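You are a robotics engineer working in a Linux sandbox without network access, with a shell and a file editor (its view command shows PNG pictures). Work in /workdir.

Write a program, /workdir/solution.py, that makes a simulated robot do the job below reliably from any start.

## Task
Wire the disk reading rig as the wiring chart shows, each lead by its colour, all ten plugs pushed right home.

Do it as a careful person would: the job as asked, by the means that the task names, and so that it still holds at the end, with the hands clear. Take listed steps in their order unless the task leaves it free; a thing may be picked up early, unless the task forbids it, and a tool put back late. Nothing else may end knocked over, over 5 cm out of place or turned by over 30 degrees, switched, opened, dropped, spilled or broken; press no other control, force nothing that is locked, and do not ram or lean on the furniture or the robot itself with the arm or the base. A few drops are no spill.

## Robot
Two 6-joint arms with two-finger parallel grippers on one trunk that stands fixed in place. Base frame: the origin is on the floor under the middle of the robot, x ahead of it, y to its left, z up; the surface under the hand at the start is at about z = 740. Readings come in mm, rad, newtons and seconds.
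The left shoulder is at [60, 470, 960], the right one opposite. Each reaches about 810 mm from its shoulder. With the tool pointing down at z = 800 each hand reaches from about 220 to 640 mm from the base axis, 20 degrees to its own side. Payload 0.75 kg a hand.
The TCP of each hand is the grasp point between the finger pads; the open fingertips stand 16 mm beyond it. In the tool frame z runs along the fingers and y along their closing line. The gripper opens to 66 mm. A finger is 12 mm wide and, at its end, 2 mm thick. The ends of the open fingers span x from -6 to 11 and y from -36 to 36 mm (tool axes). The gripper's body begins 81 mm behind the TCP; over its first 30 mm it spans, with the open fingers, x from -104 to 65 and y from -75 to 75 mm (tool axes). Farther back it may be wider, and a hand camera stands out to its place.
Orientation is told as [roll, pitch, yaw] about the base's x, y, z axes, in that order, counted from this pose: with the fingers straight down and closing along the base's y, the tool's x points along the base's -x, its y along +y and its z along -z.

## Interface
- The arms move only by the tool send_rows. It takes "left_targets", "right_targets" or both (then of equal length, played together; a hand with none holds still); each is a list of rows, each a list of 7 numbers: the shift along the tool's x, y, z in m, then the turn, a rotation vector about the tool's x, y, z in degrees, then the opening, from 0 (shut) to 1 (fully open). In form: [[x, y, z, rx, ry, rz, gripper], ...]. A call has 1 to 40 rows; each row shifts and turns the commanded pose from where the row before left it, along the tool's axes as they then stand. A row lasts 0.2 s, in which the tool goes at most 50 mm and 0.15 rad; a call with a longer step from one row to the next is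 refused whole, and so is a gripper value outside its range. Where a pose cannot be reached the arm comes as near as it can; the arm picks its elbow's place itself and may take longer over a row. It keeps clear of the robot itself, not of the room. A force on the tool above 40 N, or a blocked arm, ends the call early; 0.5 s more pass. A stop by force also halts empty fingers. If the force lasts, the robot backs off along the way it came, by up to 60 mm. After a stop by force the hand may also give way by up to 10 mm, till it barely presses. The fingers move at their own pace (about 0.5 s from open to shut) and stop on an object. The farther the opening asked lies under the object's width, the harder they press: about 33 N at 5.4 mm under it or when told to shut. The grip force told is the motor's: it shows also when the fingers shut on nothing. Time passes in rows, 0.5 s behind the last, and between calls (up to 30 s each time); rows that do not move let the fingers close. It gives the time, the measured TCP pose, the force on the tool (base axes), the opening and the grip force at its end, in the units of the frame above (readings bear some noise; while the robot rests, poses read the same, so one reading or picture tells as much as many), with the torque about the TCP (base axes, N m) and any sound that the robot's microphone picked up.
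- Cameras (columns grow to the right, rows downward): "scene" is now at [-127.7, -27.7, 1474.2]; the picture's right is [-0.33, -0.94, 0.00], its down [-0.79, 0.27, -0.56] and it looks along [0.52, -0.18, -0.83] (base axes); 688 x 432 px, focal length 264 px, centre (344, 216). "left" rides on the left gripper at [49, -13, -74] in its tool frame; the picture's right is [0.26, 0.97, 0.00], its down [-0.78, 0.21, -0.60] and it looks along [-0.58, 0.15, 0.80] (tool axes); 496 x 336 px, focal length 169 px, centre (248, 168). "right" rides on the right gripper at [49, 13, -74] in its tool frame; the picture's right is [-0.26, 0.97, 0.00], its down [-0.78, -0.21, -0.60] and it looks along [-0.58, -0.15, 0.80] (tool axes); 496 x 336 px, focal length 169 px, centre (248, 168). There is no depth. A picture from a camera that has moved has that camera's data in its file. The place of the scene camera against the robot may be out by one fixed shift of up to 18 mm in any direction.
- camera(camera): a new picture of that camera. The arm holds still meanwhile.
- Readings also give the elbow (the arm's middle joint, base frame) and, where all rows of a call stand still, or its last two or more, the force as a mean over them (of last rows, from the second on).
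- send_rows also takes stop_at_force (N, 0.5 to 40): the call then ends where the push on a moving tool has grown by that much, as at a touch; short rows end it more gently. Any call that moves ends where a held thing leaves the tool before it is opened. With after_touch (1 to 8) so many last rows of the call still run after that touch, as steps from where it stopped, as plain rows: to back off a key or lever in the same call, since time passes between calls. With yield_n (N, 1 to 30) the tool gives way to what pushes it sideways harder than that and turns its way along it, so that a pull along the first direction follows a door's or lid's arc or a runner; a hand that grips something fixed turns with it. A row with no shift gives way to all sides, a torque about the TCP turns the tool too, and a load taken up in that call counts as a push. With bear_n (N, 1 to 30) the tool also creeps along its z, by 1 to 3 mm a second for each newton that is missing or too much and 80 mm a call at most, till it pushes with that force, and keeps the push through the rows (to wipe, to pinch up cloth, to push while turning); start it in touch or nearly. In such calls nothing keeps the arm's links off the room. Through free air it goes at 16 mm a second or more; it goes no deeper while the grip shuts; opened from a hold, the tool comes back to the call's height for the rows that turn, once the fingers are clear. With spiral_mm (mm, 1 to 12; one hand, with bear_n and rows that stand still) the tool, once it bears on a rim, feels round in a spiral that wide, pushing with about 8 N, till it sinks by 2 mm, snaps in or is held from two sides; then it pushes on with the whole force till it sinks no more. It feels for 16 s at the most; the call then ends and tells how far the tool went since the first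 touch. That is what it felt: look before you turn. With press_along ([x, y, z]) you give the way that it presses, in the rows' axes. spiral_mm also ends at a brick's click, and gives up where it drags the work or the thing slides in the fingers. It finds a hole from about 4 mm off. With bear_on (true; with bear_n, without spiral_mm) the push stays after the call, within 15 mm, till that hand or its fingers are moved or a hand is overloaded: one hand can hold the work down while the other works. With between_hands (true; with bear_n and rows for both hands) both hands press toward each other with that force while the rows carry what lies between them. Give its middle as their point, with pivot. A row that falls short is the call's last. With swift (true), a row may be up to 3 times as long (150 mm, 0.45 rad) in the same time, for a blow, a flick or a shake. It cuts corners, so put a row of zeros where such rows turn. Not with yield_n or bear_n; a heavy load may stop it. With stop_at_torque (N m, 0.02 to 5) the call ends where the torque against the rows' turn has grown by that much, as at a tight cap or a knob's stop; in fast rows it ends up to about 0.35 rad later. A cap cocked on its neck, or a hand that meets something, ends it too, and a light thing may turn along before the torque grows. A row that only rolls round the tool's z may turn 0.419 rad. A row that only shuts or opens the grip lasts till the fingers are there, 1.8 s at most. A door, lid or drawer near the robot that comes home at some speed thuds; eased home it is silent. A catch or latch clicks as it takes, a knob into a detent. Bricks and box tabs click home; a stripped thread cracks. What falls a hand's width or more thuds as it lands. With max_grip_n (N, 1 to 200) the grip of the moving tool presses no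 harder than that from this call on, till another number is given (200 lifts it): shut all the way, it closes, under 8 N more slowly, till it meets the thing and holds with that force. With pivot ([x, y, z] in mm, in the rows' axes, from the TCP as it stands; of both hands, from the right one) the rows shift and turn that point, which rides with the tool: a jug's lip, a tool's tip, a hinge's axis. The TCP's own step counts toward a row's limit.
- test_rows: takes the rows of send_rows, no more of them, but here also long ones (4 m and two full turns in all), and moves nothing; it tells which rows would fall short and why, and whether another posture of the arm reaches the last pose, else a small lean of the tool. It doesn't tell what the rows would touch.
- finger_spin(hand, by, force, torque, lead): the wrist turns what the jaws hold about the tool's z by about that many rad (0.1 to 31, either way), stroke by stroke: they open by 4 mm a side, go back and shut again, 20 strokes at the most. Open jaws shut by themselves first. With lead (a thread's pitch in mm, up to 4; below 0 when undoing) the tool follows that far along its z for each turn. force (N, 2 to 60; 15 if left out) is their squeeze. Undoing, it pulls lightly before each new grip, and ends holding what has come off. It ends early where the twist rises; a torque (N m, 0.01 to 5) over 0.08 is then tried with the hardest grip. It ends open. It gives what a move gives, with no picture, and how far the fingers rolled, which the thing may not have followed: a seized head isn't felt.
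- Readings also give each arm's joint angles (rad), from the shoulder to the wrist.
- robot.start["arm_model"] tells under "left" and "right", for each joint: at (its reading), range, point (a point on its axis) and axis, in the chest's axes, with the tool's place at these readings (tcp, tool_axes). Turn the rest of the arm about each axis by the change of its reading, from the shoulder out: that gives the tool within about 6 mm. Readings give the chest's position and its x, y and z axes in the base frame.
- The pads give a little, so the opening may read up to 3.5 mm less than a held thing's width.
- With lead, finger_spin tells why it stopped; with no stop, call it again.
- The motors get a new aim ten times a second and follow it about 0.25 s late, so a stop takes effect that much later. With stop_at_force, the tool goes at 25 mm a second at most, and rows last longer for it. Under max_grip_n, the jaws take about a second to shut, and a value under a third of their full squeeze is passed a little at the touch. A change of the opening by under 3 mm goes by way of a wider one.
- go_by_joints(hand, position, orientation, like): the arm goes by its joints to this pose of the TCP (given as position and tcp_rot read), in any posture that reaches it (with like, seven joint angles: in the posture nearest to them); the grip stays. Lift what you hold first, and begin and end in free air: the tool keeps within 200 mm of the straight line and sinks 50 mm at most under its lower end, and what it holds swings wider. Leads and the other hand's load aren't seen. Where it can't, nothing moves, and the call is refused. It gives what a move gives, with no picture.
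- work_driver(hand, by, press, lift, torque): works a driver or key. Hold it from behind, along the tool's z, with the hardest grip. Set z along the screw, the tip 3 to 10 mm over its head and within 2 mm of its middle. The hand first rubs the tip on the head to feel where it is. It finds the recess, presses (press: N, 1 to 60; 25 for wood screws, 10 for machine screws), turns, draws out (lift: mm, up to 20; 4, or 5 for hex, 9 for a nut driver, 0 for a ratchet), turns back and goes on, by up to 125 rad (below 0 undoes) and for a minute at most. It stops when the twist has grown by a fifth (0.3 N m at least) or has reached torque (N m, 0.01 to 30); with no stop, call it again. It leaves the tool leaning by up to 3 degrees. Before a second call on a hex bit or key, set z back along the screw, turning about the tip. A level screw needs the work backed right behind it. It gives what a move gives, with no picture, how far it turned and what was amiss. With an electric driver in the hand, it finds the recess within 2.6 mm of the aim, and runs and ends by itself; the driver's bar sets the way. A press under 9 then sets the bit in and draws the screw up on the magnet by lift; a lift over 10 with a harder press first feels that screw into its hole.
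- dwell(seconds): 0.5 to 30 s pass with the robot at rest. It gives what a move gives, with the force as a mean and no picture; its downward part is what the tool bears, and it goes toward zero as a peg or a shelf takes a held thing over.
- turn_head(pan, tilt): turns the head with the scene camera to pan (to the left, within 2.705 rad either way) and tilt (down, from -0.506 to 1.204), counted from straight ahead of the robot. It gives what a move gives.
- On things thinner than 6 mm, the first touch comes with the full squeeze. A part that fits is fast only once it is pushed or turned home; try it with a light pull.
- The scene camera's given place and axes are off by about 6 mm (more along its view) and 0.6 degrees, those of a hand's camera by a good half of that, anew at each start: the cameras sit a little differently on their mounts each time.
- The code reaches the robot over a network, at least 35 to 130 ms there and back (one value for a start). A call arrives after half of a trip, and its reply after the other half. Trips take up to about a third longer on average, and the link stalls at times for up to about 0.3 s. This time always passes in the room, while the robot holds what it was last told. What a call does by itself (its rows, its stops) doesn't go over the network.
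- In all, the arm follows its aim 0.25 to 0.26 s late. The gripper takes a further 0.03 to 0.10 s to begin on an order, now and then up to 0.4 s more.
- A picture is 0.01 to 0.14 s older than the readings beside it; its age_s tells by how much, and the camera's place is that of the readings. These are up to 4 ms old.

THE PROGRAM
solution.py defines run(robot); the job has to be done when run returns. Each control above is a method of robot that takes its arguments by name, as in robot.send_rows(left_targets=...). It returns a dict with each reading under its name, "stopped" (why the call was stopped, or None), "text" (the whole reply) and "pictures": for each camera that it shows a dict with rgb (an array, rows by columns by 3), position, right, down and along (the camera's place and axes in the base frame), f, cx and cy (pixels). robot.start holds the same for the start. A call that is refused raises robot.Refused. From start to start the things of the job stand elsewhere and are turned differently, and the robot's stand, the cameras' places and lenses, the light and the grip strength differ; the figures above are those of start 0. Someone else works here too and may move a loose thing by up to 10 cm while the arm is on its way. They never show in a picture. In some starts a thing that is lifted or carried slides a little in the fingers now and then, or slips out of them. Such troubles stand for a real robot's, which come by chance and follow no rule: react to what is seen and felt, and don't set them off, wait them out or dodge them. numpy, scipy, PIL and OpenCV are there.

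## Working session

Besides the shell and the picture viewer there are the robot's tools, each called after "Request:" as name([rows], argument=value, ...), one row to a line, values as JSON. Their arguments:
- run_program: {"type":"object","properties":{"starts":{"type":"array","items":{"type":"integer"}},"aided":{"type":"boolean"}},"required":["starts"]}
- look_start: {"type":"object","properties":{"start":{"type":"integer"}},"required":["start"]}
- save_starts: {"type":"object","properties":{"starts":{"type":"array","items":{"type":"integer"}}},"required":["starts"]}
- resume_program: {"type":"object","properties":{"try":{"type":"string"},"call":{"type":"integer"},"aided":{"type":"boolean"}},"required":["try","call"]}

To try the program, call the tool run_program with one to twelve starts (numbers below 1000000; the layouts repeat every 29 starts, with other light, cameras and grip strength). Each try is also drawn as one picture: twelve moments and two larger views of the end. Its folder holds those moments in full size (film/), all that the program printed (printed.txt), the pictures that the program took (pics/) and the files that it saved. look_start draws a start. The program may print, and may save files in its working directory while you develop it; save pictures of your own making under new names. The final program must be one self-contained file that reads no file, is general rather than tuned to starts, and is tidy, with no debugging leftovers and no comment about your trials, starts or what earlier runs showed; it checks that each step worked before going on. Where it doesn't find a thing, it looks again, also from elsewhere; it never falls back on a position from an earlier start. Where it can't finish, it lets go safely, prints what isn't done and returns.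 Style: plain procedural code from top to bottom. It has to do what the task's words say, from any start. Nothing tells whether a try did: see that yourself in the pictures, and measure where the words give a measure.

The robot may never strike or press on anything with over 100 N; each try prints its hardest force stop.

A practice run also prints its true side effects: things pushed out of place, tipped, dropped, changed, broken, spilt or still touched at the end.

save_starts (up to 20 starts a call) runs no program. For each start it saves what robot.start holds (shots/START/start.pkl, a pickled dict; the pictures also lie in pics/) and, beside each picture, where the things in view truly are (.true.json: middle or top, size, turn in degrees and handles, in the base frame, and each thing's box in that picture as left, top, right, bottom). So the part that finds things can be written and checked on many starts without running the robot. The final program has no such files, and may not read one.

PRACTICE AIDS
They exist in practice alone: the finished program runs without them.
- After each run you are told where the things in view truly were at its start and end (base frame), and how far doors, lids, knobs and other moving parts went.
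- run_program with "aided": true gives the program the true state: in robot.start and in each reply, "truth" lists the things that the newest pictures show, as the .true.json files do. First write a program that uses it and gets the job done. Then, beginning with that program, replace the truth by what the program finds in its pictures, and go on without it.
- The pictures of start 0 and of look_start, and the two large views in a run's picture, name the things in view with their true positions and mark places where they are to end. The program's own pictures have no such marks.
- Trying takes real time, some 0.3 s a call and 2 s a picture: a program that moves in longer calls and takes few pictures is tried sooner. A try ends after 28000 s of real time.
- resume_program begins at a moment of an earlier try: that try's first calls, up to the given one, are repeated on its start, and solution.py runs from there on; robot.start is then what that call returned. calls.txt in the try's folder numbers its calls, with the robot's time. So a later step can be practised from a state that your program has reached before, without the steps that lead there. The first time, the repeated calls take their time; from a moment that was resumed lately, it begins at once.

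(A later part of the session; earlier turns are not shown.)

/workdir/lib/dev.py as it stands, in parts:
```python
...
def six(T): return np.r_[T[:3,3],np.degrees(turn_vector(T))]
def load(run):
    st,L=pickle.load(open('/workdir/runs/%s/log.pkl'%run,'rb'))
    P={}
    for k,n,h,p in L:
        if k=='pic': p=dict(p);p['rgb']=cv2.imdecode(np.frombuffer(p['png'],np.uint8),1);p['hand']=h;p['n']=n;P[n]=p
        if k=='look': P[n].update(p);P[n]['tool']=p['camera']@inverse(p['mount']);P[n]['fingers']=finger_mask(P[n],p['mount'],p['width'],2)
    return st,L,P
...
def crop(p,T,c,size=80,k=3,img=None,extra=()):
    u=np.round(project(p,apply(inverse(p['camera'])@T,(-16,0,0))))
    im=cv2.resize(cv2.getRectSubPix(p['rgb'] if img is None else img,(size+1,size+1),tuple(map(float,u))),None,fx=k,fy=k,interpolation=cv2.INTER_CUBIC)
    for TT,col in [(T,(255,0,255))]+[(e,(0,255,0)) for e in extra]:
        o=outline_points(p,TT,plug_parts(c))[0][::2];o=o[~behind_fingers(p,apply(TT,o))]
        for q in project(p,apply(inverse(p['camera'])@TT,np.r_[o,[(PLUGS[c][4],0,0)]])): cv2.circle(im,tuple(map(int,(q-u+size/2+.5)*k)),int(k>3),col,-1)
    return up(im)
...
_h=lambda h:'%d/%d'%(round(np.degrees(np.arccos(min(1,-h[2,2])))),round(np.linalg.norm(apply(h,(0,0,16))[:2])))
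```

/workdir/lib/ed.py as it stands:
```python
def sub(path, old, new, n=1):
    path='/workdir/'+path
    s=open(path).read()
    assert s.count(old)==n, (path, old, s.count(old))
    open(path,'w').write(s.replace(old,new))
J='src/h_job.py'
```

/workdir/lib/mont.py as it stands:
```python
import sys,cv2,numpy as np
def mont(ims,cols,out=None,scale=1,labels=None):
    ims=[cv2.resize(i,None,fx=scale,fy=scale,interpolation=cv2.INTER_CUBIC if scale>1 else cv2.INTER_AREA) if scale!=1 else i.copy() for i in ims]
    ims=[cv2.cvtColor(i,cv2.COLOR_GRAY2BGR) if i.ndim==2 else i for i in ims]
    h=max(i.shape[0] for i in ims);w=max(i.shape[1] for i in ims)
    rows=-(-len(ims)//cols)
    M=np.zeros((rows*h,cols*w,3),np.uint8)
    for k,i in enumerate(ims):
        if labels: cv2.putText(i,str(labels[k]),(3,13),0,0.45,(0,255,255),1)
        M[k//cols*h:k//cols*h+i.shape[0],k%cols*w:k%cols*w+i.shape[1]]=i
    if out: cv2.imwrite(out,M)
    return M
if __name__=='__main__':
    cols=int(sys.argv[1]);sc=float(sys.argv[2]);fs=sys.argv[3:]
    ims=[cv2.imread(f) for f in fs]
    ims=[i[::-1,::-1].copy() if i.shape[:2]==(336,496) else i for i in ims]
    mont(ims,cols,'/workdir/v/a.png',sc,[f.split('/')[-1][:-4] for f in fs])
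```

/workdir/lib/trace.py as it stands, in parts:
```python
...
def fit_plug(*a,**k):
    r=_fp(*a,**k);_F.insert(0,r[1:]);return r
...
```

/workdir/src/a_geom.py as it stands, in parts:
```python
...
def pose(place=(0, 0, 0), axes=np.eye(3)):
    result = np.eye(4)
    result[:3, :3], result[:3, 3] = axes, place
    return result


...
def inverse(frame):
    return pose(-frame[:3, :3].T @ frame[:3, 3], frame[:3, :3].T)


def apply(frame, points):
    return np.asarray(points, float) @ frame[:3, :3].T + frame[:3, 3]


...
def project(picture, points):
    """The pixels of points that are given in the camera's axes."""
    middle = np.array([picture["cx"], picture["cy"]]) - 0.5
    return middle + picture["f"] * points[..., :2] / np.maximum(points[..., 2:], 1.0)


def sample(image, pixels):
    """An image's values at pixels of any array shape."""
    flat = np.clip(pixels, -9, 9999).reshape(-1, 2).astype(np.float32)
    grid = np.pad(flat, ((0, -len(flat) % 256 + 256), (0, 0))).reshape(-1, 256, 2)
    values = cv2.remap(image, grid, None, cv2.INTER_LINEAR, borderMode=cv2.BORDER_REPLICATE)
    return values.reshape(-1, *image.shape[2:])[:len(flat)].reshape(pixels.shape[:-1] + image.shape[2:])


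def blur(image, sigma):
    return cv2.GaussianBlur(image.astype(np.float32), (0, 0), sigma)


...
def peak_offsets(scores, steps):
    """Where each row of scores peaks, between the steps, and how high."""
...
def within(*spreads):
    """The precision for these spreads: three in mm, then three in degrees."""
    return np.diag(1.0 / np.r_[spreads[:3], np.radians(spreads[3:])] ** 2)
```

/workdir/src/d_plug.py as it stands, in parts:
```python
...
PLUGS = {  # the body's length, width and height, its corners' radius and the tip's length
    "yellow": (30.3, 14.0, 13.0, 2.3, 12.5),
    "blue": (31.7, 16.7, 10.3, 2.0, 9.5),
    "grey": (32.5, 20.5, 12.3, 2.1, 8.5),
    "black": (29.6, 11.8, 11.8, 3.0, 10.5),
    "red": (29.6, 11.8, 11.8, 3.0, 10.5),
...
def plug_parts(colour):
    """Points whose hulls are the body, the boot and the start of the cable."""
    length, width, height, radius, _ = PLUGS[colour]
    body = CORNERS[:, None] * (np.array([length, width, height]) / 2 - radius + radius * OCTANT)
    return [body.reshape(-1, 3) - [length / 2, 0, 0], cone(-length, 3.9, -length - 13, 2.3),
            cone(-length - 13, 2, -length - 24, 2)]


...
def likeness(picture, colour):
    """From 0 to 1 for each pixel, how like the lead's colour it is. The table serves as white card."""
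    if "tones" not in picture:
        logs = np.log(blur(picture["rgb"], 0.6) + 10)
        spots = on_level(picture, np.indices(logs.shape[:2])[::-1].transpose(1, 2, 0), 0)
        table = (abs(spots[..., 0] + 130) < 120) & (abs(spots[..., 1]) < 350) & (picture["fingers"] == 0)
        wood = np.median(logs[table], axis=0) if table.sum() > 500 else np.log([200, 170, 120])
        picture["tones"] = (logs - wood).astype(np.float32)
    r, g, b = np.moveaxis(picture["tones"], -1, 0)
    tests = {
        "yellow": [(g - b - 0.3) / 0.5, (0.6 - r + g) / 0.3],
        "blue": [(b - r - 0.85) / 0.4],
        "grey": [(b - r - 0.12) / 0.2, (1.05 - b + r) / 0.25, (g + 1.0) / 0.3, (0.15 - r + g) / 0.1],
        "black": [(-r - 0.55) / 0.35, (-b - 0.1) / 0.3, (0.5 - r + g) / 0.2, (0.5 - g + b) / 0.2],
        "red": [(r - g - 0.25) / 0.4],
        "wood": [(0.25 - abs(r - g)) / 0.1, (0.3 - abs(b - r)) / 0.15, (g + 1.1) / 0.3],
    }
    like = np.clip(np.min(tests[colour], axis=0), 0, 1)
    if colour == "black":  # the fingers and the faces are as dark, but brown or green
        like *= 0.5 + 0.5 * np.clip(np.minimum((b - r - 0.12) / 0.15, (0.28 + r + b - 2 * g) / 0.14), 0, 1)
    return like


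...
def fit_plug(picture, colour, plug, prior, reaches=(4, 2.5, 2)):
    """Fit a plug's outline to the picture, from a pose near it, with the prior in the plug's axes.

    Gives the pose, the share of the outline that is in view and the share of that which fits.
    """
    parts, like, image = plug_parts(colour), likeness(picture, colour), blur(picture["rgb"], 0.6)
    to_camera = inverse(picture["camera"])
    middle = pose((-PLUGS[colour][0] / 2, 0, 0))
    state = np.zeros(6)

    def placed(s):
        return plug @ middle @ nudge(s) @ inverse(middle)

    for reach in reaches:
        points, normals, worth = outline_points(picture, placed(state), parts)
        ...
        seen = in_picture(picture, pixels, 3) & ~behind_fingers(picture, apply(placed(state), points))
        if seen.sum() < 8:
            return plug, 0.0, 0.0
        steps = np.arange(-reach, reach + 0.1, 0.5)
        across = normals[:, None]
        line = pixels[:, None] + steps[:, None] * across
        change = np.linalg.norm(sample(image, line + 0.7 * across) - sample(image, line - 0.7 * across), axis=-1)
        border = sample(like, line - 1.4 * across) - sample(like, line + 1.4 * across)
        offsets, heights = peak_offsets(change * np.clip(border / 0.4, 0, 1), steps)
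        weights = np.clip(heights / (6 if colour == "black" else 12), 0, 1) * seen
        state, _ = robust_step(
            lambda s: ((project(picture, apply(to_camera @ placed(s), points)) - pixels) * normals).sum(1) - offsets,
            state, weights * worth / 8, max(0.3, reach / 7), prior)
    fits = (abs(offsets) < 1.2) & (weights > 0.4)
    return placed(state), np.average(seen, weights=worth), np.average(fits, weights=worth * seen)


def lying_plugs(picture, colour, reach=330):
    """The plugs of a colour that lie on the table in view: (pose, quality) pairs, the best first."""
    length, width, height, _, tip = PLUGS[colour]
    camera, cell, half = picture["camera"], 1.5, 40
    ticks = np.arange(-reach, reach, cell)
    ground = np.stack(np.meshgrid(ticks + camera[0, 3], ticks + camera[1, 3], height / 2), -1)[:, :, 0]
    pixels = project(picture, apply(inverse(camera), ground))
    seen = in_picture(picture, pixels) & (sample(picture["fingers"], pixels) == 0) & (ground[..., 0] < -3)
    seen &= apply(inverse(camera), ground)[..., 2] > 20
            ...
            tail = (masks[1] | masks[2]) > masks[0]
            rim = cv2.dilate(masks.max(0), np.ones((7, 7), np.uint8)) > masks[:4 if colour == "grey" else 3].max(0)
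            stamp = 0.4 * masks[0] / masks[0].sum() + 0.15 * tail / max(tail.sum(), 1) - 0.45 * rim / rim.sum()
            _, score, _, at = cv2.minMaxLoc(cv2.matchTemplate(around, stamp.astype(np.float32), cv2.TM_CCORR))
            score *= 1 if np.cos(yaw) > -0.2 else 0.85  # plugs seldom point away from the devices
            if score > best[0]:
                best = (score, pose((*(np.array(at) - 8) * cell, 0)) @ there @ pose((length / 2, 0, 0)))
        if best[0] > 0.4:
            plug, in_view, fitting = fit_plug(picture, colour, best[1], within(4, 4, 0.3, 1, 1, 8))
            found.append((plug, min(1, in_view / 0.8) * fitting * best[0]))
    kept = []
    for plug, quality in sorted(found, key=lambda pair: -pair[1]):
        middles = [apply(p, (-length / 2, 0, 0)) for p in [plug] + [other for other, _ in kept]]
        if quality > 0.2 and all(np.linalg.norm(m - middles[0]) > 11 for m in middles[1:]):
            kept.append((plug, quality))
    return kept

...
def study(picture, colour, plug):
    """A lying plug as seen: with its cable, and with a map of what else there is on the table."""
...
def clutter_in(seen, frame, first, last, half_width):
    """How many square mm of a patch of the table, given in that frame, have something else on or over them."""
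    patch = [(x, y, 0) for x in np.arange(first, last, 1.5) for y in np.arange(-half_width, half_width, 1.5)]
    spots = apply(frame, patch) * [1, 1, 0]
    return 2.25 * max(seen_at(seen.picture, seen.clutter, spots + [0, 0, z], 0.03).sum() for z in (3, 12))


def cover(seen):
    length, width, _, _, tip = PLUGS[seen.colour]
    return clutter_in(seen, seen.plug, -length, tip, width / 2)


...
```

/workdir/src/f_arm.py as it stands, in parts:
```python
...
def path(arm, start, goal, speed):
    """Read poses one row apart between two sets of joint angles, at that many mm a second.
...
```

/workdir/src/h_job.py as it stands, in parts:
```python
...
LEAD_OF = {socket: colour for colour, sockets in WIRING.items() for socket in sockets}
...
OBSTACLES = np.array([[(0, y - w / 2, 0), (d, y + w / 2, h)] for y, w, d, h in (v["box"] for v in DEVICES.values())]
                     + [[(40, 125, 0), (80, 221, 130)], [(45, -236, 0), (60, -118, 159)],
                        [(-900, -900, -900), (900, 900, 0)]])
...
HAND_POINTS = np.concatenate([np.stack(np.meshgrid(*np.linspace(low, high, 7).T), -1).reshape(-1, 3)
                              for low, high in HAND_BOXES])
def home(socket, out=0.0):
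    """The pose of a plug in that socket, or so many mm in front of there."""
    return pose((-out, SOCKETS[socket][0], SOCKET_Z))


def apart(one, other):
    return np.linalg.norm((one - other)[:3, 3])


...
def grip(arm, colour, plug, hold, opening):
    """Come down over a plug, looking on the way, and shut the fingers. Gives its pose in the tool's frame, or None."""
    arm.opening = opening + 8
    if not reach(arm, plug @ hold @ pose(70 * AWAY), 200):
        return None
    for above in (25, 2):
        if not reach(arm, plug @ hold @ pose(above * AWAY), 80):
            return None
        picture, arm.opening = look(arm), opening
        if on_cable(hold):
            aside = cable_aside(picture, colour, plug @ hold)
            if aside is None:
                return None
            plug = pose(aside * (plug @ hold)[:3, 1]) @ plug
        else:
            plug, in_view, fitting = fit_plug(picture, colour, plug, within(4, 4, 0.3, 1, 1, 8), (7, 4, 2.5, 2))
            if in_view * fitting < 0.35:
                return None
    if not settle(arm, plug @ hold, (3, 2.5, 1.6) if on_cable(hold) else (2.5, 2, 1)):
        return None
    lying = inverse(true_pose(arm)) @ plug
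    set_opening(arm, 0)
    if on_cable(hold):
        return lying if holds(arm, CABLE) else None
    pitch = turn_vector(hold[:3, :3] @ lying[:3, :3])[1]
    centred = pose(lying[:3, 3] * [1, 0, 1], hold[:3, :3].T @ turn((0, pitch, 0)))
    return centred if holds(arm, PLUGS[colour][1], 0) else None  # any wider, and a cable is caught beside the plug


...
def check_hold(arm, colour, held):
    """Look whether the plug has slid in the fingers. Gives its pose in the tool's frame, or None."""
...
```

View /workdir/v/a.png

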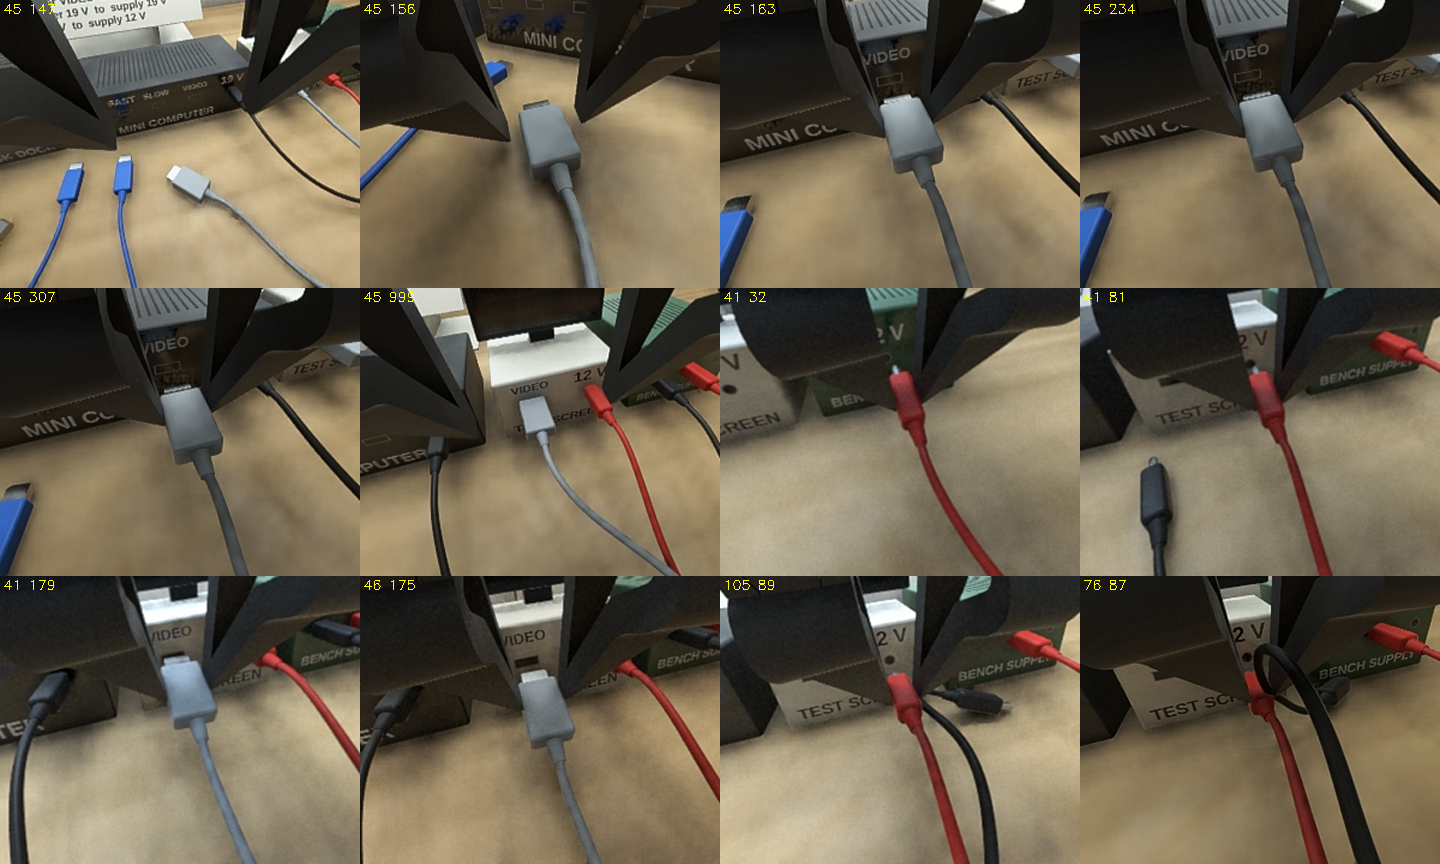

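```bash
cd /workdir && cat > s11.py <<'E'
exec(open('lib/dev.py').read())
np.set_printoptions(precision=1)
ims=[];lab=[]
for run,ns in (('020_start45',(163,234,307)),('020_start41',(32,81,179)),('020_start46',(175,)),('019_start15',(120,198))):
  st,L,P=load(run);rb=SimpleNamespace(start=st)
  for n in ns:
    e=[e for e in L if e[0]=='f:check_hold' and e[1]==n][0];(h,c,held),new=e[3];p=P[n]
    s=min(LEAD_OF,key=lambda s:apart(home(s),p['tool']@held))
    for H in (held,new):
        T=home(s)@inverse(H);pts=apply(T,HAND_POINTS)[:,None];d=np.linalg.norm(pts-np.clip(pts,OBSTACLES[:,0],OBSTACLES[:,1]),axis=-1);i,j=np.unravel_index(d.argmin(),d.shape)
        print(run,n,s,_h(inverse(H)),apply(T,[(-5.2,0,16),(-19,0,-21)])[:,[0,2]].ravel(),'%.1f'%d.min(),HAND_POINTS[i],j)
    if '45' in run:
        ims.append(crop(p,p['tool']@new,c,100,3,extra=[p['tool']@held]))
        g=[e for e in L if e[0]=='f:grip' and e[1]<n][-1];k=max(m for m in P if m<g[1])
        q=P[k];T0=g[3][0][2];T=fit_plug(q,c,T0,within(4,4,0.3,1,1,8),(7,4,2.5,2))[0]
        ims.append(crop(q,T,c,100,3,extra=[T0]));ims.append(crop(q,T,c,100,3,img=np.dstack([likeness(q,c)*255]*3).astype(np.uint8)))
mont(ims,3,'v/a.png',1)
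E
python3 s11.py
```

```text
020_start45 163 computer VIDEO 18/15 [-9.7 40.  -8.1 79.4] 32.5 [-20. -44. -40.] 2
020_start45 163 computer VIDEO 12/9 [-4.1 36.7  1.6 75.7] 26.4 [-20. -44. -40.] 2
020_start45 234 computer VIDEO 15/15 [-10.   38.6  -6.3  77.9] 30.3 [-20. -44. -40.] 2
020_start45 234 computer VIDEO 15/10 [-4.6 37.6 -0.8 77. ] 27.8 [-20. -44. -40.] 2
020_start45 307 computer VIDEO 15/15 [-9.6 41.7 -6.  81. ] 33.2 [-20. -44. -40.] 2
020_start45 307 computer VIDEO 16/9 [-4.2 40.7 -1.1 80.1] 31.1 [-20.  44. -40.] 2
020_start41 32 supply 12 V 21/15 [-10.2  39.7 -10.6  79.2] 29.5 [-28. -44. -40.] 4
020_start41 32 supply 12 V 8/15 [-9.7 39.4 -1.5 78.1] 25.0 [-20. -44. -40.] 4
020_start41 81 screen 12 V 24/16 [-10.7  39.5 -13.   79. ] 10.8 [-108.  -24.  -81.] 6
020_start41 81 screen 12 V 13/15 [-10.2  39.6  -5.1  78.8] 0.0 [-98.3 -24.  -81. ] 6
020_start41 179 screen VIDEO 27/15 [-10.2  40.3 -14.7  79.5] 16.4 [-108.  -24.  -81.] 6
020_start41 179 screen VIDEO 9/14 [-8.9 41.  -0.9 79.6] 0.0 [-88.7 -24.  -88.3] 6
020_start46 175 screen VIDEO 27/15 [-10.4  40.1 -14.9  79.3] 16.2 [-108.  -24.  -81.] 6
020_start46 175 screen VIDEO 7/16 [-10.6  43.7  -1.5  82.1] 0.0 [-88.7 -24.  -88.3] 6
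019_start15 120 computer 19 V 24/14 [ -9.5  40.  -12.1  79.4] 16.7 [-108.  -24.  -81.] 6
019_start15 120 computer 19 V 10/14 [-8.9 39.9 -1.6 78.7] 12.1 [-79.  -24.  -88.3] 6
019_start15 198 computer VIDEO 21/16 [-10.8  38.8 -11.1  78.3] 32.7 [-28. -44. -40.] 2
019_start15 198 computer VIDEO 8/15 [-10.3  39.4  -1.6  77.9] 28.7 [-20. -44. -40.] 2
```

View /workdir/v/a.png

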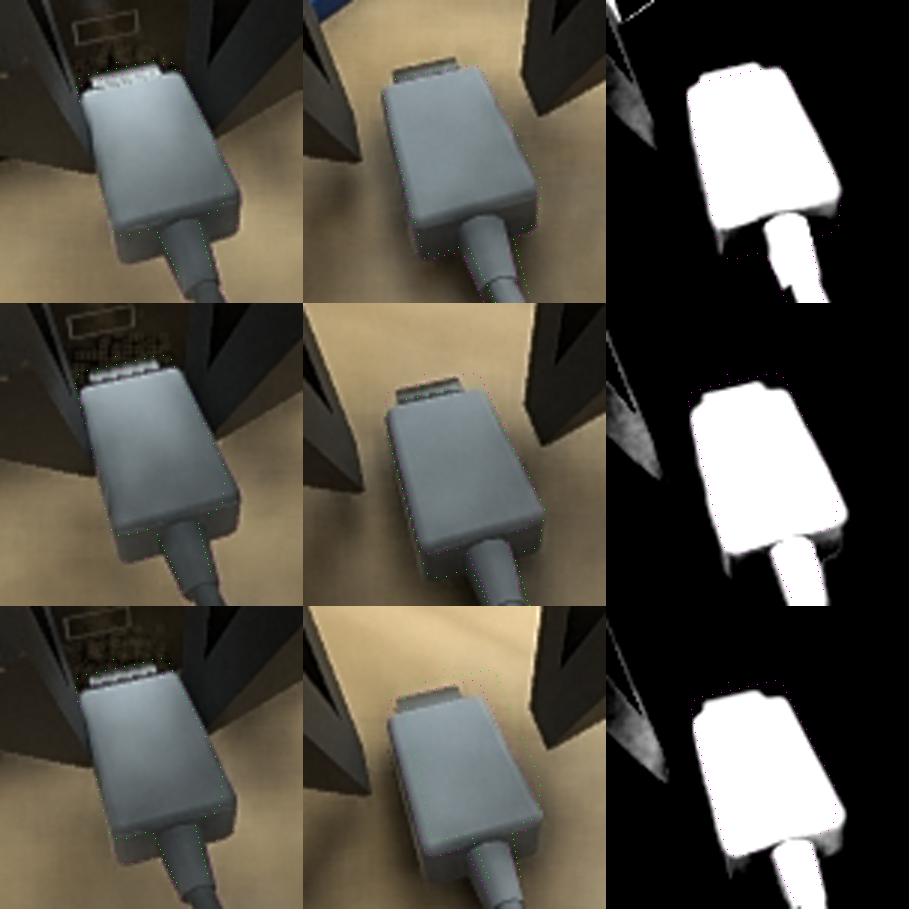

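```bash
cd /workdir && cat > s12.py <<'E'
exec(open('lib/dev.py').read())
D=[]
for d in sorted(glob.glob('runs/01[5689]_*')+glob.glob('runs/02*')):
    run=d[5:];st,L,P=load(run)
    for e in [e for e in L if e[0]=='f:check_hold']:
        (h,c,held),new=e[3]
        g=[x for x in L if x[0]=='f:grip' and x[1]<e[1]][-1];ks=[m for m in P if g[2]<m<g[1]]
        if e[1]-g[1]>8 or len(ks)!=2 or g[3][0][2][2,3]>20: continue
        pu=[x for x in L if x[0]=='f:push' and 0<x[1]-e[1]<6]
        D.append(dict(run=run,n=e[1],c=c,plug=g[3][0][2],hold=g[3][0][3],pics=[P[k] for k in ks+[e[1]]],held=held,new=new,ok=pu[0][3][1] if pu else None))
        for p in D[-1]['pics']: p.pop('png',0)
pickle.dump(D,open('holds.pkl','wb'));print(len(D))
R=[]
for d in D:
    if d['c']=='grey' and d['ok']:
        p=d['pics'][2];likeness(p,'grey');T=p['tool']@d['held']
        f=lambda q:sample(p['tones'],project(p,apply(inverse(p['camera'])@T,q)))
        a=f([(-32.5,-7,-2),(-32.5,7,-2),(-32.5,-7,-10),(-32.5,8,-10)])
        p=d['pics'][1];likeness(p,'grey');T=fit_plug(p,'grey',d['plug'],within(4,4,0.3,1,1,8),(7,4,2.5,2))[0]
        R.append(np.r_[a,f([(-32.5,-7,-2),(-32.5,7,-2),(-35,-7,-8),(-35,8,-8)])])
R=np.array(R);r,g,b=np.moveaxis(R,-1,0)
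for nm,v in (('g',g),('b-r',b-r),('r-g',r-g)):
    print(nm);print(np.percentile(v.reshape(-1,4,2).transpose(0,2,1).reshape(-1,4),[2,10,50,90,98],axis=0).T)
E
python3 s12.py
```

```text
564
g
[[-0.88 -0.81 -0.69 -0.58 -0.38]
 [-0.38 -0.32 -0.16 -0.06  0.  ]
 [-1.24 -1.11 -0.94 -0.73 -0.65]
 [-1.21 -0.95 -0.66 -0.37 -0.21]]
b-r
[[ 0.15  0.27  0.32  0.37  0.41]
 [-0.02 -0.    0.03  0.1   0.19]
 [ 0.17  0.23  0.3   0.38  0.42]
 [-0.11 -0.06 -0.    0.05  0.09]]
r-g
[[-0.16 -0.14 -0.12 -0.09 -0.04]
 [-0.07 -0.03 -0.01  0.    0.01]
 [-0.18 -0.15 -0.11 -0.08 -0.05]
 [-0.03 -0.02  0.    0.03  0.04]]
```

```bash
cd /workdir && cat > s13.py <<'E'
exec(open('lib/dev.py').read())
from multiprocessing import Pool
cv2.setNumThreads(1)
D=pickle.load(open('holds.pkl','rb'))
def one(k):
    global look,holds
    d=D[k];c=d['c'];T=d['plug'];Q=[]
    for p in d['pics'][:2]:
        T,v,f=fit_plug(p,c,T,within(4,4,0.3,1,1,8),(7,4,2.5,2));Q.append(f)
    import os
    if os.path.exists('T0.pkl'): held=d['held']@pose(((inverse(T0[k])@T)[0,3],0,0))
    else: held=d['held']
    look=lambda a:d['pics'][2];holds=lambda *a:True
    new=check_hold(None,c,held);p=d['pics'][2]
    f=fit_plug(p,c,p['tool']@held,within(2,.3,.8,1,1,.7))[2]
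    return T,np.r_[Q,f,six(inverse(held)@new)[[0,2,4]] if new is not None else [99,99,99],(inverse(d['plug'])@T)[0,3]]
import os
if os.path.exists('T0.pkl'): T0=pickle.load(open('T0.pkl','rb'))
ks=[k for k in range(len(D)) if len(sys.argv)<2 or D[k]['c'] in sys.argv]
with Pool(os.cpu_count()) as pl: R=pl.map(one,ks)
if not os.path.exists('T0.pkl'): pickle.dump([r[0] for r in R],open('T0.pkl','wb'))
for c in PLUGS:
    A=np.array([r[1] for r,k in zip(R,ks) if D[k]['c']==c])
    if len(A): print(c,len(A));print(np.percentile(A,[5,50,95],axis=0))
for r,k in zip(R,ks):
    d=D[k]
    if d['c']=='grey' and (abs(r[1][3])>2.5 or abs(r[1][4])>2 or abs(r[1][5])>3): print(d['run'],d['n'],d['ok'],r[1].round(1))
E
nproc; export OMP_NUM_THREADS=1 OPENBLAS_NUM_THREADS=1; rm -f T0.pkl; python3 s13.py; cat > e.py <<'E'
exec(open('lib/ed.py').read())
F='src/d_plug.py'
sub(F,'''        "black": [(-r''','''        "shaded grey": [(b - r - 0.06) / 0.2, (1.05 - b + r) / 0.25, (g + 1.7) / 0.3, (0.15 - r + g) / 0.1],
        "black": [(-r''')
sub(F,'''    parts, like, image = plug_parts(colour), likeness(picture, colour), blur(picture["rgb"], 0.6)
''','''    parts, image = plug_parts(colour), blur(picture["rgb"], 0.6)
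    like = np.dstack([likeness(picture, colour), likeness(picture, colour.replace("grey", "shaded grey"))])
''')
sub(F,'''        offsets, heights = peak_offsets(change''','''        border = np.where(points[:, 2:] > -1, border[..., 0], border[..., 1])  # a plug's sides are in the shade
        offsets, heights = peak_offsets(change''')
E
python3 e.py; python3 s13.py grey
```

```text
2
Still running in the background as job /tmp/bash_jobs.1000/196937f7b93d (pid 7395).
```

```bash
cd /workdir && top -b -n1 | head -12; cat /tmp/bash_jobs.1000/196937f7b93d/std*
```

```text
Shell command timed out.
Tool interaction exceeded 880.0 seconds.
```

```bash

```

```text
(no output)
```

```bash
cd /workdir && pkill -f s13.py; free -m; df -h . | tail -1; ls -la holds.pkl T0.pkl; grep -c shaded src/d_plug.py
```

```text
               total        used        free      shared  buff/cache   available
Mem:            3984         280        3801          13          53        3703
Swap:              0           0           0
/dev/vda        252G  7.1G   75G   9% /
-rw-r--r-- 1 agent agent 1130732202 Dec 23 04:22 holds.pkl
0
ls: cannot access 'T0.pkl': No such file or directory
```

```bash
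cd /workdir && mkdir -p holds && python3 -c "
import pickle
for k,d in enumerate(pickle.load(open('holds.pkl','rb'))): pickle.dump(d,open('holds/%s_%03d.pkl'%(d['c'],k),'wb'))
" && rm holds.pkl && cat > s13.py <<'E'
exec(open('lib/dev.py').read())
import os
T0=pickle.load(open('T0.pkl','rb')) if os.path.exists('T0.pkl') else {}
for c in sys.argv[1:]:
  A=[]
  for fn in sorted(glob.glob('holds/%s_*'%c)):
    d=pickle.load(open(fn,'rb'));T=d['plug'];Q=[]
    for p in d['pics'][:2]:
        T,v,f=fit_plug(p,c,T,within(4,4,0.3,1,1,8),(7,4,2.5,2));Q.append(f)
    held=d['held']@pose(((inverse(T0.setdefault(fn,T))@T)[0,3],0,0))
    look=lambda a:d['pics'][2];holds=lambda *a:True
    new=check_hold(None,c,held);p=d['pics'][2]
    f=fit_plug(p,c,p['tool']@held,within(2,.3,.8,1,1,.7))[2]
    r=np.r_[Q,f,six(inverse(held)@new)[[0,2,4]] if new is not None else [99,99,99],(inverse(d['plug'])@T)[0,3]];A.append(r)
    if abs(r[3])>2.5 or abs(r[4])>2 or abs(r[5])>3: print(d['run'],d['n'],d['ok'],r.round(1))
  print(c,len(A));print(np.percentile(A,[5,50,95],axis=0))
pickle.dump(T0,open('T0.pkl','wb'))
E
export OMP_NUM_THREADS=1 OPENBLAS_NUM_THREADS=1; timeout 250 python3 s13.py grey | awk '!/020_start45/ || ++n<3'; cat > e.py <<'E'
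exec(open('lib/ed.py').read())
F='src/d_plug.py'
sub(F,'''        "black": [(-r''','''        "shaded grey": [(b - r - 0.06) / 0.2, (1.05 - b + r) / 0.25, (g + 1.7) / 0.3, (0.15 - r + g) / 0.1],
        "black": [(-r''')
sub(F,'''    parts, like, image = plug_parts(colour), likeness(picture, colour), blur(picture["rgb"], 0.6)
''','''    parts, image = plug_parts(colour), blur(picture["rgb"], 0.6)
    like = np.dstack([likeness(picture, colour), likeness(picture, colour.replace("grey", "shaded grey"))])
''')
sub(F,'''        offsets, heights = peak_offsets(change''','''        border = np.where(points[:, 2:] > -1, border[..., 0], border[..., 1])  # a plug's sides are in the shade
        offsets, heights = peak_offsets(change''')
E
python3 e.py; timeout 250 python3 s13.py grey
```

```text
015_start2 149 None [ 0.7  0.7  0.8  4.   0.5  0.1 -4.3]
015_start3 177 None [ 0.7  0.9  0.7 -0.2  3.4 -9.2 -4.6]
015_start40 243 None [ 0.8  0.6  0.7 -5.6  1.2 -1.2  2. ]
015_start6 152 None [  0.7   0.9   0.6  -0.1   3.5 -19.3  -2.1]
015_start6 177 True [  0.9   0.9   0.6  -0.7   3.3 -15.8  -0.7]
015_start7 155 False [ 0.7  0.6  0.8 -1.1  2.3 -4.  -1.3]
016_start10 196 None [ 0.8  0.7  0.6 -1.1  1.1  7.  -2.7]
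016_start14 446 True [ 0.7  0.5  0.5 -0.1  0.6  5.3 -2.6]
016_start16 149 True [ 0.8  0.6  0.8 -4.   0.7 -0.4  3. ]
016_start19 140 False [ 0.9  0.8  0.7 -0.5  2.4 -0.9 -3.5]
016_start29 542 True [ 0.7  0.6  0.7 -1.1  1.3  6.6 -1. ]
018_start14 191 False [ 0.7  0.9  0.8 -1.2  3.2 -4.5  0.4]
018_start15 328 None [  0.9   0.8   0.5  -0.7   2.8 -17.1  -1.6]
018_start43 288 None [ 0.8  0.8  0.7 -3.3  1.9  6.7  2.8]
019_start15 198 None [  0.7   0.8   0.4  -0.9   1.8 -13.   -2.2]
019_start30 164 True [ 0.7  0.6  0.9 -3.4  0.5 -0.3 -1.5]
019_start31 197 True [ 0.8  0.6  0.9 -3.5  0.1 -0.7 -2.6]
019_start65 304 True [ 0.7  0.6  0.8  0.   2.1 -5.1 -3.8]
020_start105 341 True [ 0.6  0.4  0.8 -3.2  4.9 -3.3  1.2]
020_start33 172 True [ 0.7  0.6  0.7 -2.8  0.1  0.1  0.4]
020_start41 179 None [  0.7   0.8   0.4  -1.5   2.2 -18.2  -4. ]
020_start45 163 None [ 0.7  0.7  0.6 -6.   3.7 -5.9  4.2]
020_start45 189 None [ 0.8  0.6  0.6 -4.6  3.5 -7.9  3.2]
020_start46 175 None [  0.9   0.8   0.3   0.8   0.2 -19.8   1.4]
020_start48 173 True [ 0.7  0.8  0.8  0.1  2.1 -0.7 -2.9]
020_start73 191 True [ 0.6  0.7  0.8 -0.5  1.1 -4.8 -3.9]
020_start76 245 True [ 0.8  0.8  0.8 -2.2  1.1  5.4 -0.2]
grey 130
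[[ 0.64  0.6   0.61 -5.61  0.1  -8.64 -4.68]
 [ 0.77  0.76  0.89 -0.52  0.98 -0.36 -1.99]
 [ 0.93  0.93  0.98  0.56  3.87  2.02  3.  ]]
015_start2 149 None [ 0.7  0.9  0.8  4.1  0.6  0.1 -4.6]
015_start2 198 True [ 0.9  0.8  0.8 -0.2  1.7  3.3 -1. ]
015_start3 177 None [ 0.9  0.9  0.8 -0.4  3.4 -8.3 -4.8]
015_start4 122 True [ 0.8  0.9  0.8 -0.7  2.1 -1.1 -2.1]
015_start4 151 True [ 0.8  0.8  0.7 -0.   3.1 -4.2 -2. ]
015_start6 152 None [  0.9   1.    0.6   0.1   3.5 -19.9  -2.4]
015_start6 177 True [  1.    1.    0.6  -1.2   4.2 -19.4  -0.5]
015_start7 155 False [ 0.9  0.9  0.7  0.2  2.5 -3.1 -3.1]
016_start10 196 None [ 0.8  0.7  0.6 -1.5  1.3  7.2 -2.7]
016_start14 446 True [ 0.7  0.7  0.7 -2.9  0.6  5.1  0.3]
016_start17 163 True [ 0.9  1.   0.8 -0.   2.3 -4.3  0.4]
016_start19 140 False [ 0.9  0.9  0.7 -0.4  2.4 -1.  -3.6]
016_start29 542 True [ 0.8  0.7  0.6 -2.2  1.5  6.6 -0.1]
018_start15 328 None [  0.9   0.9   0.4  -0.7   2.9 -17.3  -1.8]
018_start29 182 True [ 0.9  0.9  0.8 -0.9  2.2 -2.4 -3.5]
018_start43 288 None [ 0.8  0.8  0.6 -3.8  2.2  7.6  2.7]
019_start14 203 True [ 0.8  0.8  0.8 -0.7  2.5 -3.  -4.2]
019_start15 198 None [  0.9   0.9   0.4  -0.6   1.8 -12.9  -2.6]
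019_start65 304 True [ 1.   0.7  0.8 -0.2  2.4 -5.1 -4.1]
020_start105 341 True [ 0.6  0.4  0.7 -3.7  5.2 -3.1  1.1]
020_start41 179 None [  0.8   0.9   0.3  -1.7   2.2 -18.   -4. ]
020_start45 335 None [ 0.7  0.6  0.6 -4.7  4.5 -8.5 -3.9]
020_start45 414 None [ 0.6  0.7  0.7 -5.4  1.2  2.  -0.1]
020_start45 728 None [ 0.7  0.6  0.8 -3.7  1.  -0.2 -4.4]
020_start45 775 None [ 0.8  0.6  0.7 -4.8  4.5 -6.5 -1.5]
020_start45 850 None [ 0.8  0.7  0.7 -4.9  4.4 -5.9  2. ]
020_start45 878 None [ 0.8  0.6  0.6 -4.5  4.2 -5.7 -0.5]
020_start45 922 None [ 0.8  0.7  0.6 -5.   4.3 -6.9 -0.8]
020_start45 950 None [ 0.8  0.6  0.8 -3.4  0.5  0.4  2.4]
020_start45 1027 True [ 0.8  0.6  0.8 -3.8  0.9  0.1  2.9]
020_start46 175 None [  0.9   0.8   0.4   1.1   0.  -19.    1.3]
020_start73 191 True [ 0.8  0.7  0.8 -0.4  0.9 -4.8 -4.2]
020_start76 245 True [ 0.9  0.8  0.8 -1.9  1.2  5.4 -0.5]
grey 130
[[ 0.7   0.65  0.6  -3.78  0.17 -8.39 -5.02]
 [ 0.85  0.88  0.89 -0.55  1.06 -0.27 -2.53]
 [ 0.97  0.96  0.98  0.29  3.88  1.92  1.04]]
```

```bash
cd /workdir && cat > s14.py <<'E'
exec(open('lib/dev.py').read())
ims=[]
W=[tuple(a.split(':')) for a in sys.argv[1:]]
for fn in sorted(glob.glob('holds/grey_*')):
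    d=pickle.load(open(fn,'rb'));T=d['plug'];c='grey'
    if (d['run'],str(d['n'])) not in W: continue
    for p,size,k in zip(d['pics'],(58,78,78),(4,3.01,3.01)):
        T1=T
        T=fit_plug(p,c,T,within(4,4,0.3,1,1,8),(7,4,2.5,2))[0] if p is not d['pics'][2] else p['tool']@d['new']
        ims+=[crop(p,T,c,size,k),crop(p,T,c,size,k,img=np.dstack([likeness(p,'shaded grey')*255]*3).astype(np.uint8),extra=[T1])]
mont(ims,6,'v/a.png',1)
E
timeout 200 python3 s14.py 020_start45:335 020_start45:414 020_start45:728 020_start45:950 015_start2:149
```

```text
(no output)
```

View /workdir/v/a.png

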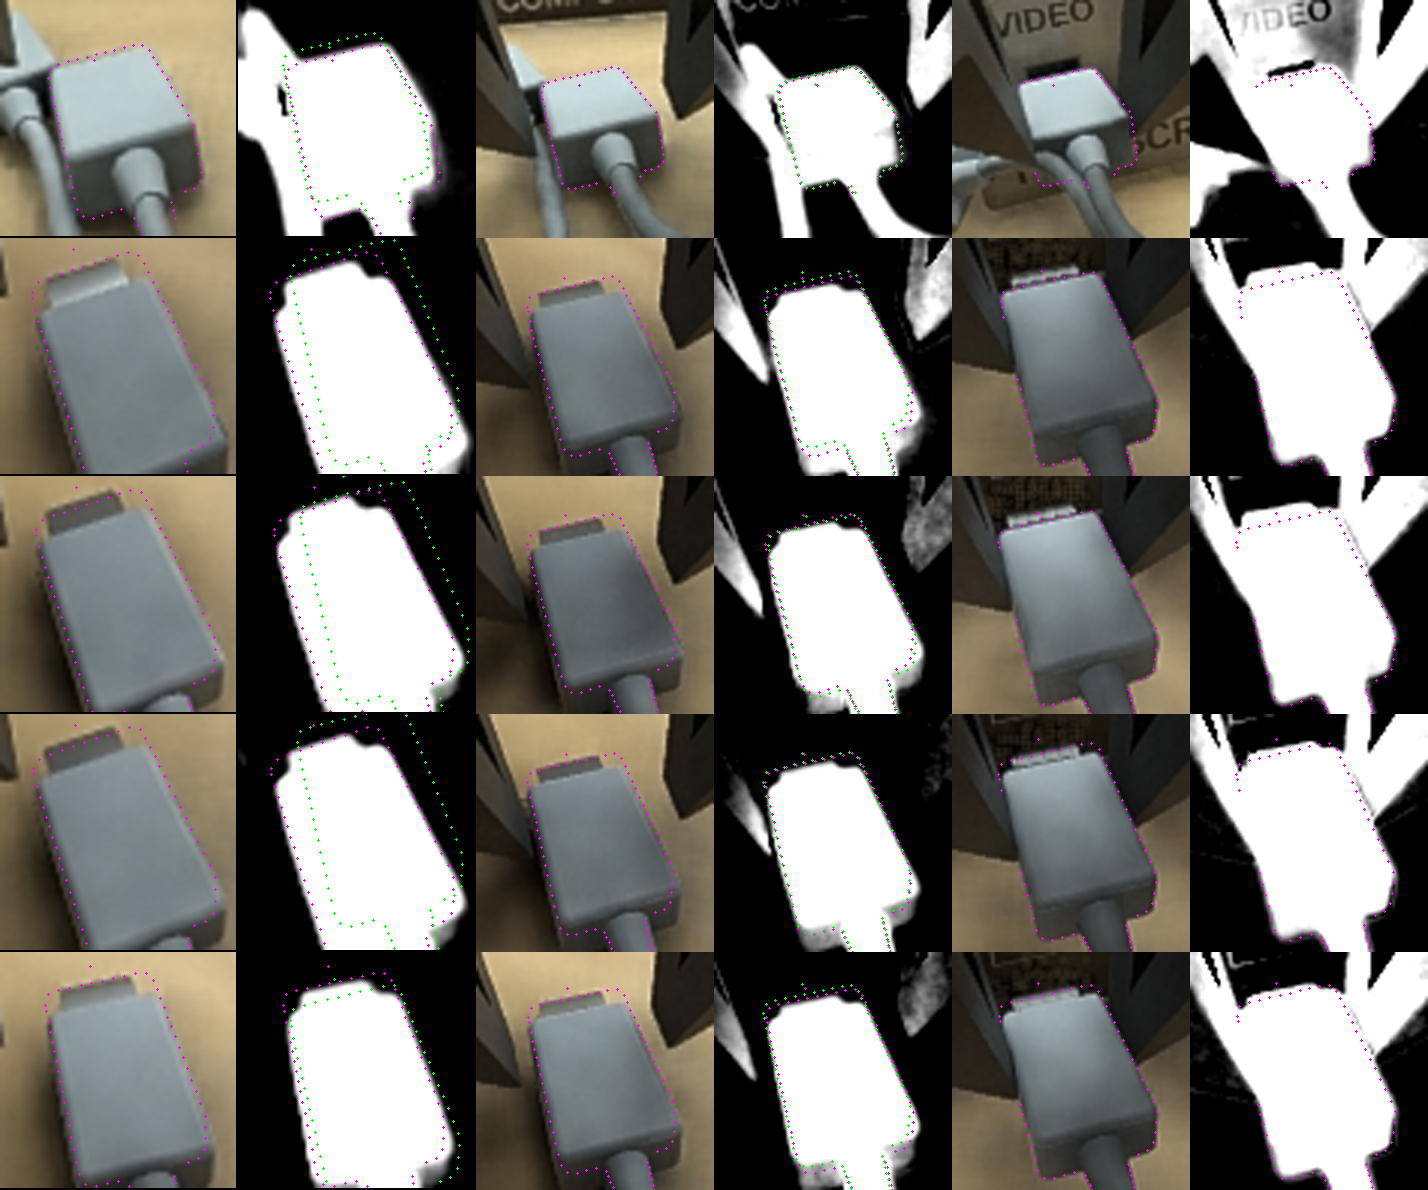

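```bash
cd /workdir && cat > e.py <<'E'
exec(open('lib/ed.py').read())
F='src/d_plug.py'
sub(F,'''def lying_plugs(''','''def fit_lying(picture, colour, plug, slides, reaches):
    """The best fit of a plug on the table, begun from several places along it, since its tip can pass for its body."""
    fits = [fit_plug(picture, colour, plug @ pose((x, 0, 0)), within(4, 4, 0.3, 1, 1, 8), reaches) for x in slides]
    return max(fits, key=lambda fit: fit[2] * min(1, fit[1] / 0.8))


def lying_plugs(''')
sub(F,'''fit_plug(picture, colour, best[1], within(4, 4, 0.3, 1, 1, 8))''','''fit_lying(picture, colour, best[1], (0, -5), (4, 2.5, 2))''')
sub(J,'''fit_plug(picture, colour, plug, within(4, 4, 0.3, 1, 1, 8), (7, 4, 2.5, 2))''','''fit_lying(picture, colour, plug, (0, -3.5, -7, 3.5), (7, 4, 2.5, 2))''')
sub('s13.py','fit_plug(p,c,T,within(4,4,0.3,1,1,8),(7,4,2.5,2))','fit_lying(p,c,T,(0,-3.5,-7,3.5),(7,4,2.5,2))')
E
export OMP_NUM_THREADS=1 OPENBLAS_NUM_THREADS=1; timeout 250 python3 s13.py black yellow | grep -A3 -E "^(black|yellow)"; python3 e.py;  timeout 300 python3 s13.py grey black yellow | awk '/^grey/{f=1} !f || !/start/'
```

```text
black 110
[[ 0.84  0.66  0.46 -1.29  0.19 -4.83 -0.27]
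 [ 0.99  0.93  0.66  0.09  0.68 -0.35  0.54]
 [ 1.    0.99  0.75  0.98  2.34  0.05  1.93]]
--
yellow 108
[[ 0.76  0.72  0.78 -1.11  0.03 -0.6   0.24]
 [ 0.92  0.89  0.91 -0.28  0.69  0.01  1.23]
 [ 0.98  0.97  0.97  0.5   1.49  0.84  2.41]]
015_start2 149 None [ 0.7  0.9  0.8  4.1  0.6  0.  -4.7]
015_start2 198 True [ 0.9  0.8  0.8 -0.2  1.7  3.2 -0.9]
015_start3 177 None [ 0.9  0.9  0.8 -0.4  3.4 -8.3 -4.8]
015_start4 122 True [ 0.8  0.9  0.8 -0.7  2.1 -1.1 -2.1]
015_start4 151 True [ 0.8  0.8  0.7 -0.1  3.2 -4.2 -2. ]
015_start6 152 None [  0.9   1.    0.6   0.1   3.5 -19.9  -2.4]
015_start6 177 True [  1.    1.    0.6  -1.2   4.2 -19.5  -0.6]
015_start7 155 False [ 0.9  0.9  0.7  0.2  2.5 -3.1 -3.2]
016_start10 196 None [ 0.8  0.7  0.6 -1.5  1.3  7.2 -2.7]
016_start14 446 True [ 0.7  0.8  0.7 -2.9  0.6  5.1  0.3]
016_start17 163 True [ 0.9  1.   0.8 -0.   2.3 -4.3  0.4]
016_start19 140 False [ 0.9  0.9  0.7 -0.5  2.4 -0.9 -3.6]
016_start29 542 True [ 0.8  0.7  0.6 -2.1  1.4  6.3 -0.1]
018_start14 191 False [ 0.9  1.   0.8 -1.1  3.3 -4.   0.1]
018_start15 328 None [  1.    0.9   0.3  -0.4   3.1 -19.5  -1.8]
018_start29 182 True [ 0.9  0.9  0.8 -0.8  2.2 -2.4 -3.6]
018_start43 288 None [ 0.8  0.8  0.6 -3.8  2.2  7.6  2.7]
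019_start14 203 True [ 0.8  0.8  0.8 -0.6  2.5 -3.2 -4.2]
019_start15 198 None [  0.9   0.9   0.4  -0.6   1.8 -12.9  -2.6]
019_start65 304 True [ 1.   0.7  0.8 -0.   2.4 -5.1 -4.2]
020_start105 341 True [ 0.6  0.4  0.7 -3.1  5.1 -3.4  0.8]
020_start41 179 None [  0.9   0.9   0.3  -1.7   2.2 -18.2  -3.9]
020_start45 922 None [ 0.8  0.7  0.8 -1.6  4.4 -6.7 -4.2]
020_start46 175 None [  0.9   0.8   0.4   1.    0.1 -19.4   1.2]
020_start73 191 True [ 0.8  0.8  0.8 -0.6  1.1 -4.9 -4.1]
020_start76 245 True [ 0.9  0.8  0.8 -1.9  1.1  5.4 -0.6]
grey 130
[[ 0.73  0.74  0.62 -1.6   0.18 -7.59 -5.5 ]
 [ 0.86  0.9   0.89 -0.51  1.03 -0.26 -2.72]
 [ 0.98  0.97  0.98  0.25  3.14  1.47  0.73]]
black 110
[[ 0.85  0.67  0.49 -1.21  0.2  -4.83 -0.27]
 [ 0.99  0.94  0.66  0.14  0.68 -0.35  0.53]
 [ 1.    0.99  0.75  1.12  2.33  0.07  1.72]]
yellow 108
[[ 0.76  0.73  0.78 -1.08  0.   -0.6   0.23]
 [ 0.92  0.9   0.91 -0.26  0.69 -0.    1.23]
 [ 0.98  0.97  0.97  0.52  1.5   1.59  2.37]]
```

```bash
cd /workdir && cat > s15.py <<'E'
exec(open('lib/dev.py').read())
n=0
for d in sorted(glob.glob('runs/01[689]_*')+glob.glob('runs/02*')):
    run=d[5:];st,L,P=load(run)
    for i,e in enumerate(L):
        if e[0]=='f:choose_grip' and e[3][1]:
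            (c,T,k),s,h,hold,op=e[3][1]
            nx=[x for x in L[i+1:] if x[0] in('f:grip','f:choose_grip','f:choose_move','f:plug_in')][:2]
            if nx[0][0]!='f:grip': continue
            seen=study(dict(P[k]),c,T);back=-apply(hold,(0,0,16))[0];n+=1
            cl=clutter_in(seen,T,-back-9,-back+7,op/2+3);cl2=clutter_in(seen,T,-back-14,-back+12,op/2+8)
            ok=nx[0][3][1] is not None
            if cl>12 or not ok: print(run,e[1],c,'clutter %d %d cover %d'%(cl,cl2,cover(seen)),'grip',ok,len(nx)>1 and nx[1][0]=='f:plug_in' and nx[1][3][1])
print(n)
E
export OMP_NUM_THREADS=1 OPENBLAS_NUM_THREADS=1; timeout 550 python3 s15.py
```

```text
016_start29 87 black clutter 40 68 cover 0 grip True True
016_start29 327 grey clutter 0 22 cover 0 grip False False
016_start29 335 grey clutter 0 8 cover 0 grip False False
016_start36 386 yellow clutter 16 150 cover 3 grip True True
018_start0 218 blue clutter 19 146 cover 0 grip True True
018_start36 150 black clutter 0 0 cover 0 grip False False
018_start36 348 yellow clutter 49 127 cover 0 grip True True
018_start47 53 red clutter 0 8 cover 0 grip False False
019_start38 141 grey clutter 0 0 cover 0 grip False False
019_start38 161 grey clutter 0 0 cover 0 grip False False
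019_start43 125 black clutter 0 0 cover 0 grip False False
019_start65 145 black clutter 0 0 cover 0 grip False False
019_start65 158 black clutter 0 0 cover 0 grip False False
019_start65 191 black clutter 7 10 cover 0 grip False False
019_start65 205 black clutter 10 14 cover 0 grip False False
019_start76 53 red clutter 51 88 cover 0 grip False False
020_start105 53 red clutter 4 16 cover 0 grip False False
020_start105 322 grey clutter 21 67 cover 0 grip True True
020_start39 173 grey clutter 20 101 cover 0 grip True True
020_start45 293 grey clutter 22 22 cover 0 grip True False
020_start45 372 grey clutter 39 63 cover 0 grip True False
020_start45 400 grey clutter 29 44 cover 0 grip True False
020_start45 702 grey clutter 17 94 cover 8 grip False False
020_start45 714 grey clutter 27 34 cover 0 grip True False
020_start45 761 grey clutter 13 19 cover 0 grip True False
020_start45 787 grey clutter 16 23 cover 0 grip True False
020_start45 836 grey clutter 25 42 cover 0 grip True False
020_start45 864 grey clutter 24 39 cover 0 grip True False
020_start45 908 grey clutter 23 22 cover 0 grip True False
020_start73 380 yellow clutter 12 19 cover 0 grip True True
020_start76 53 red clutter 20 33 cover 0 grip False False
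484
```

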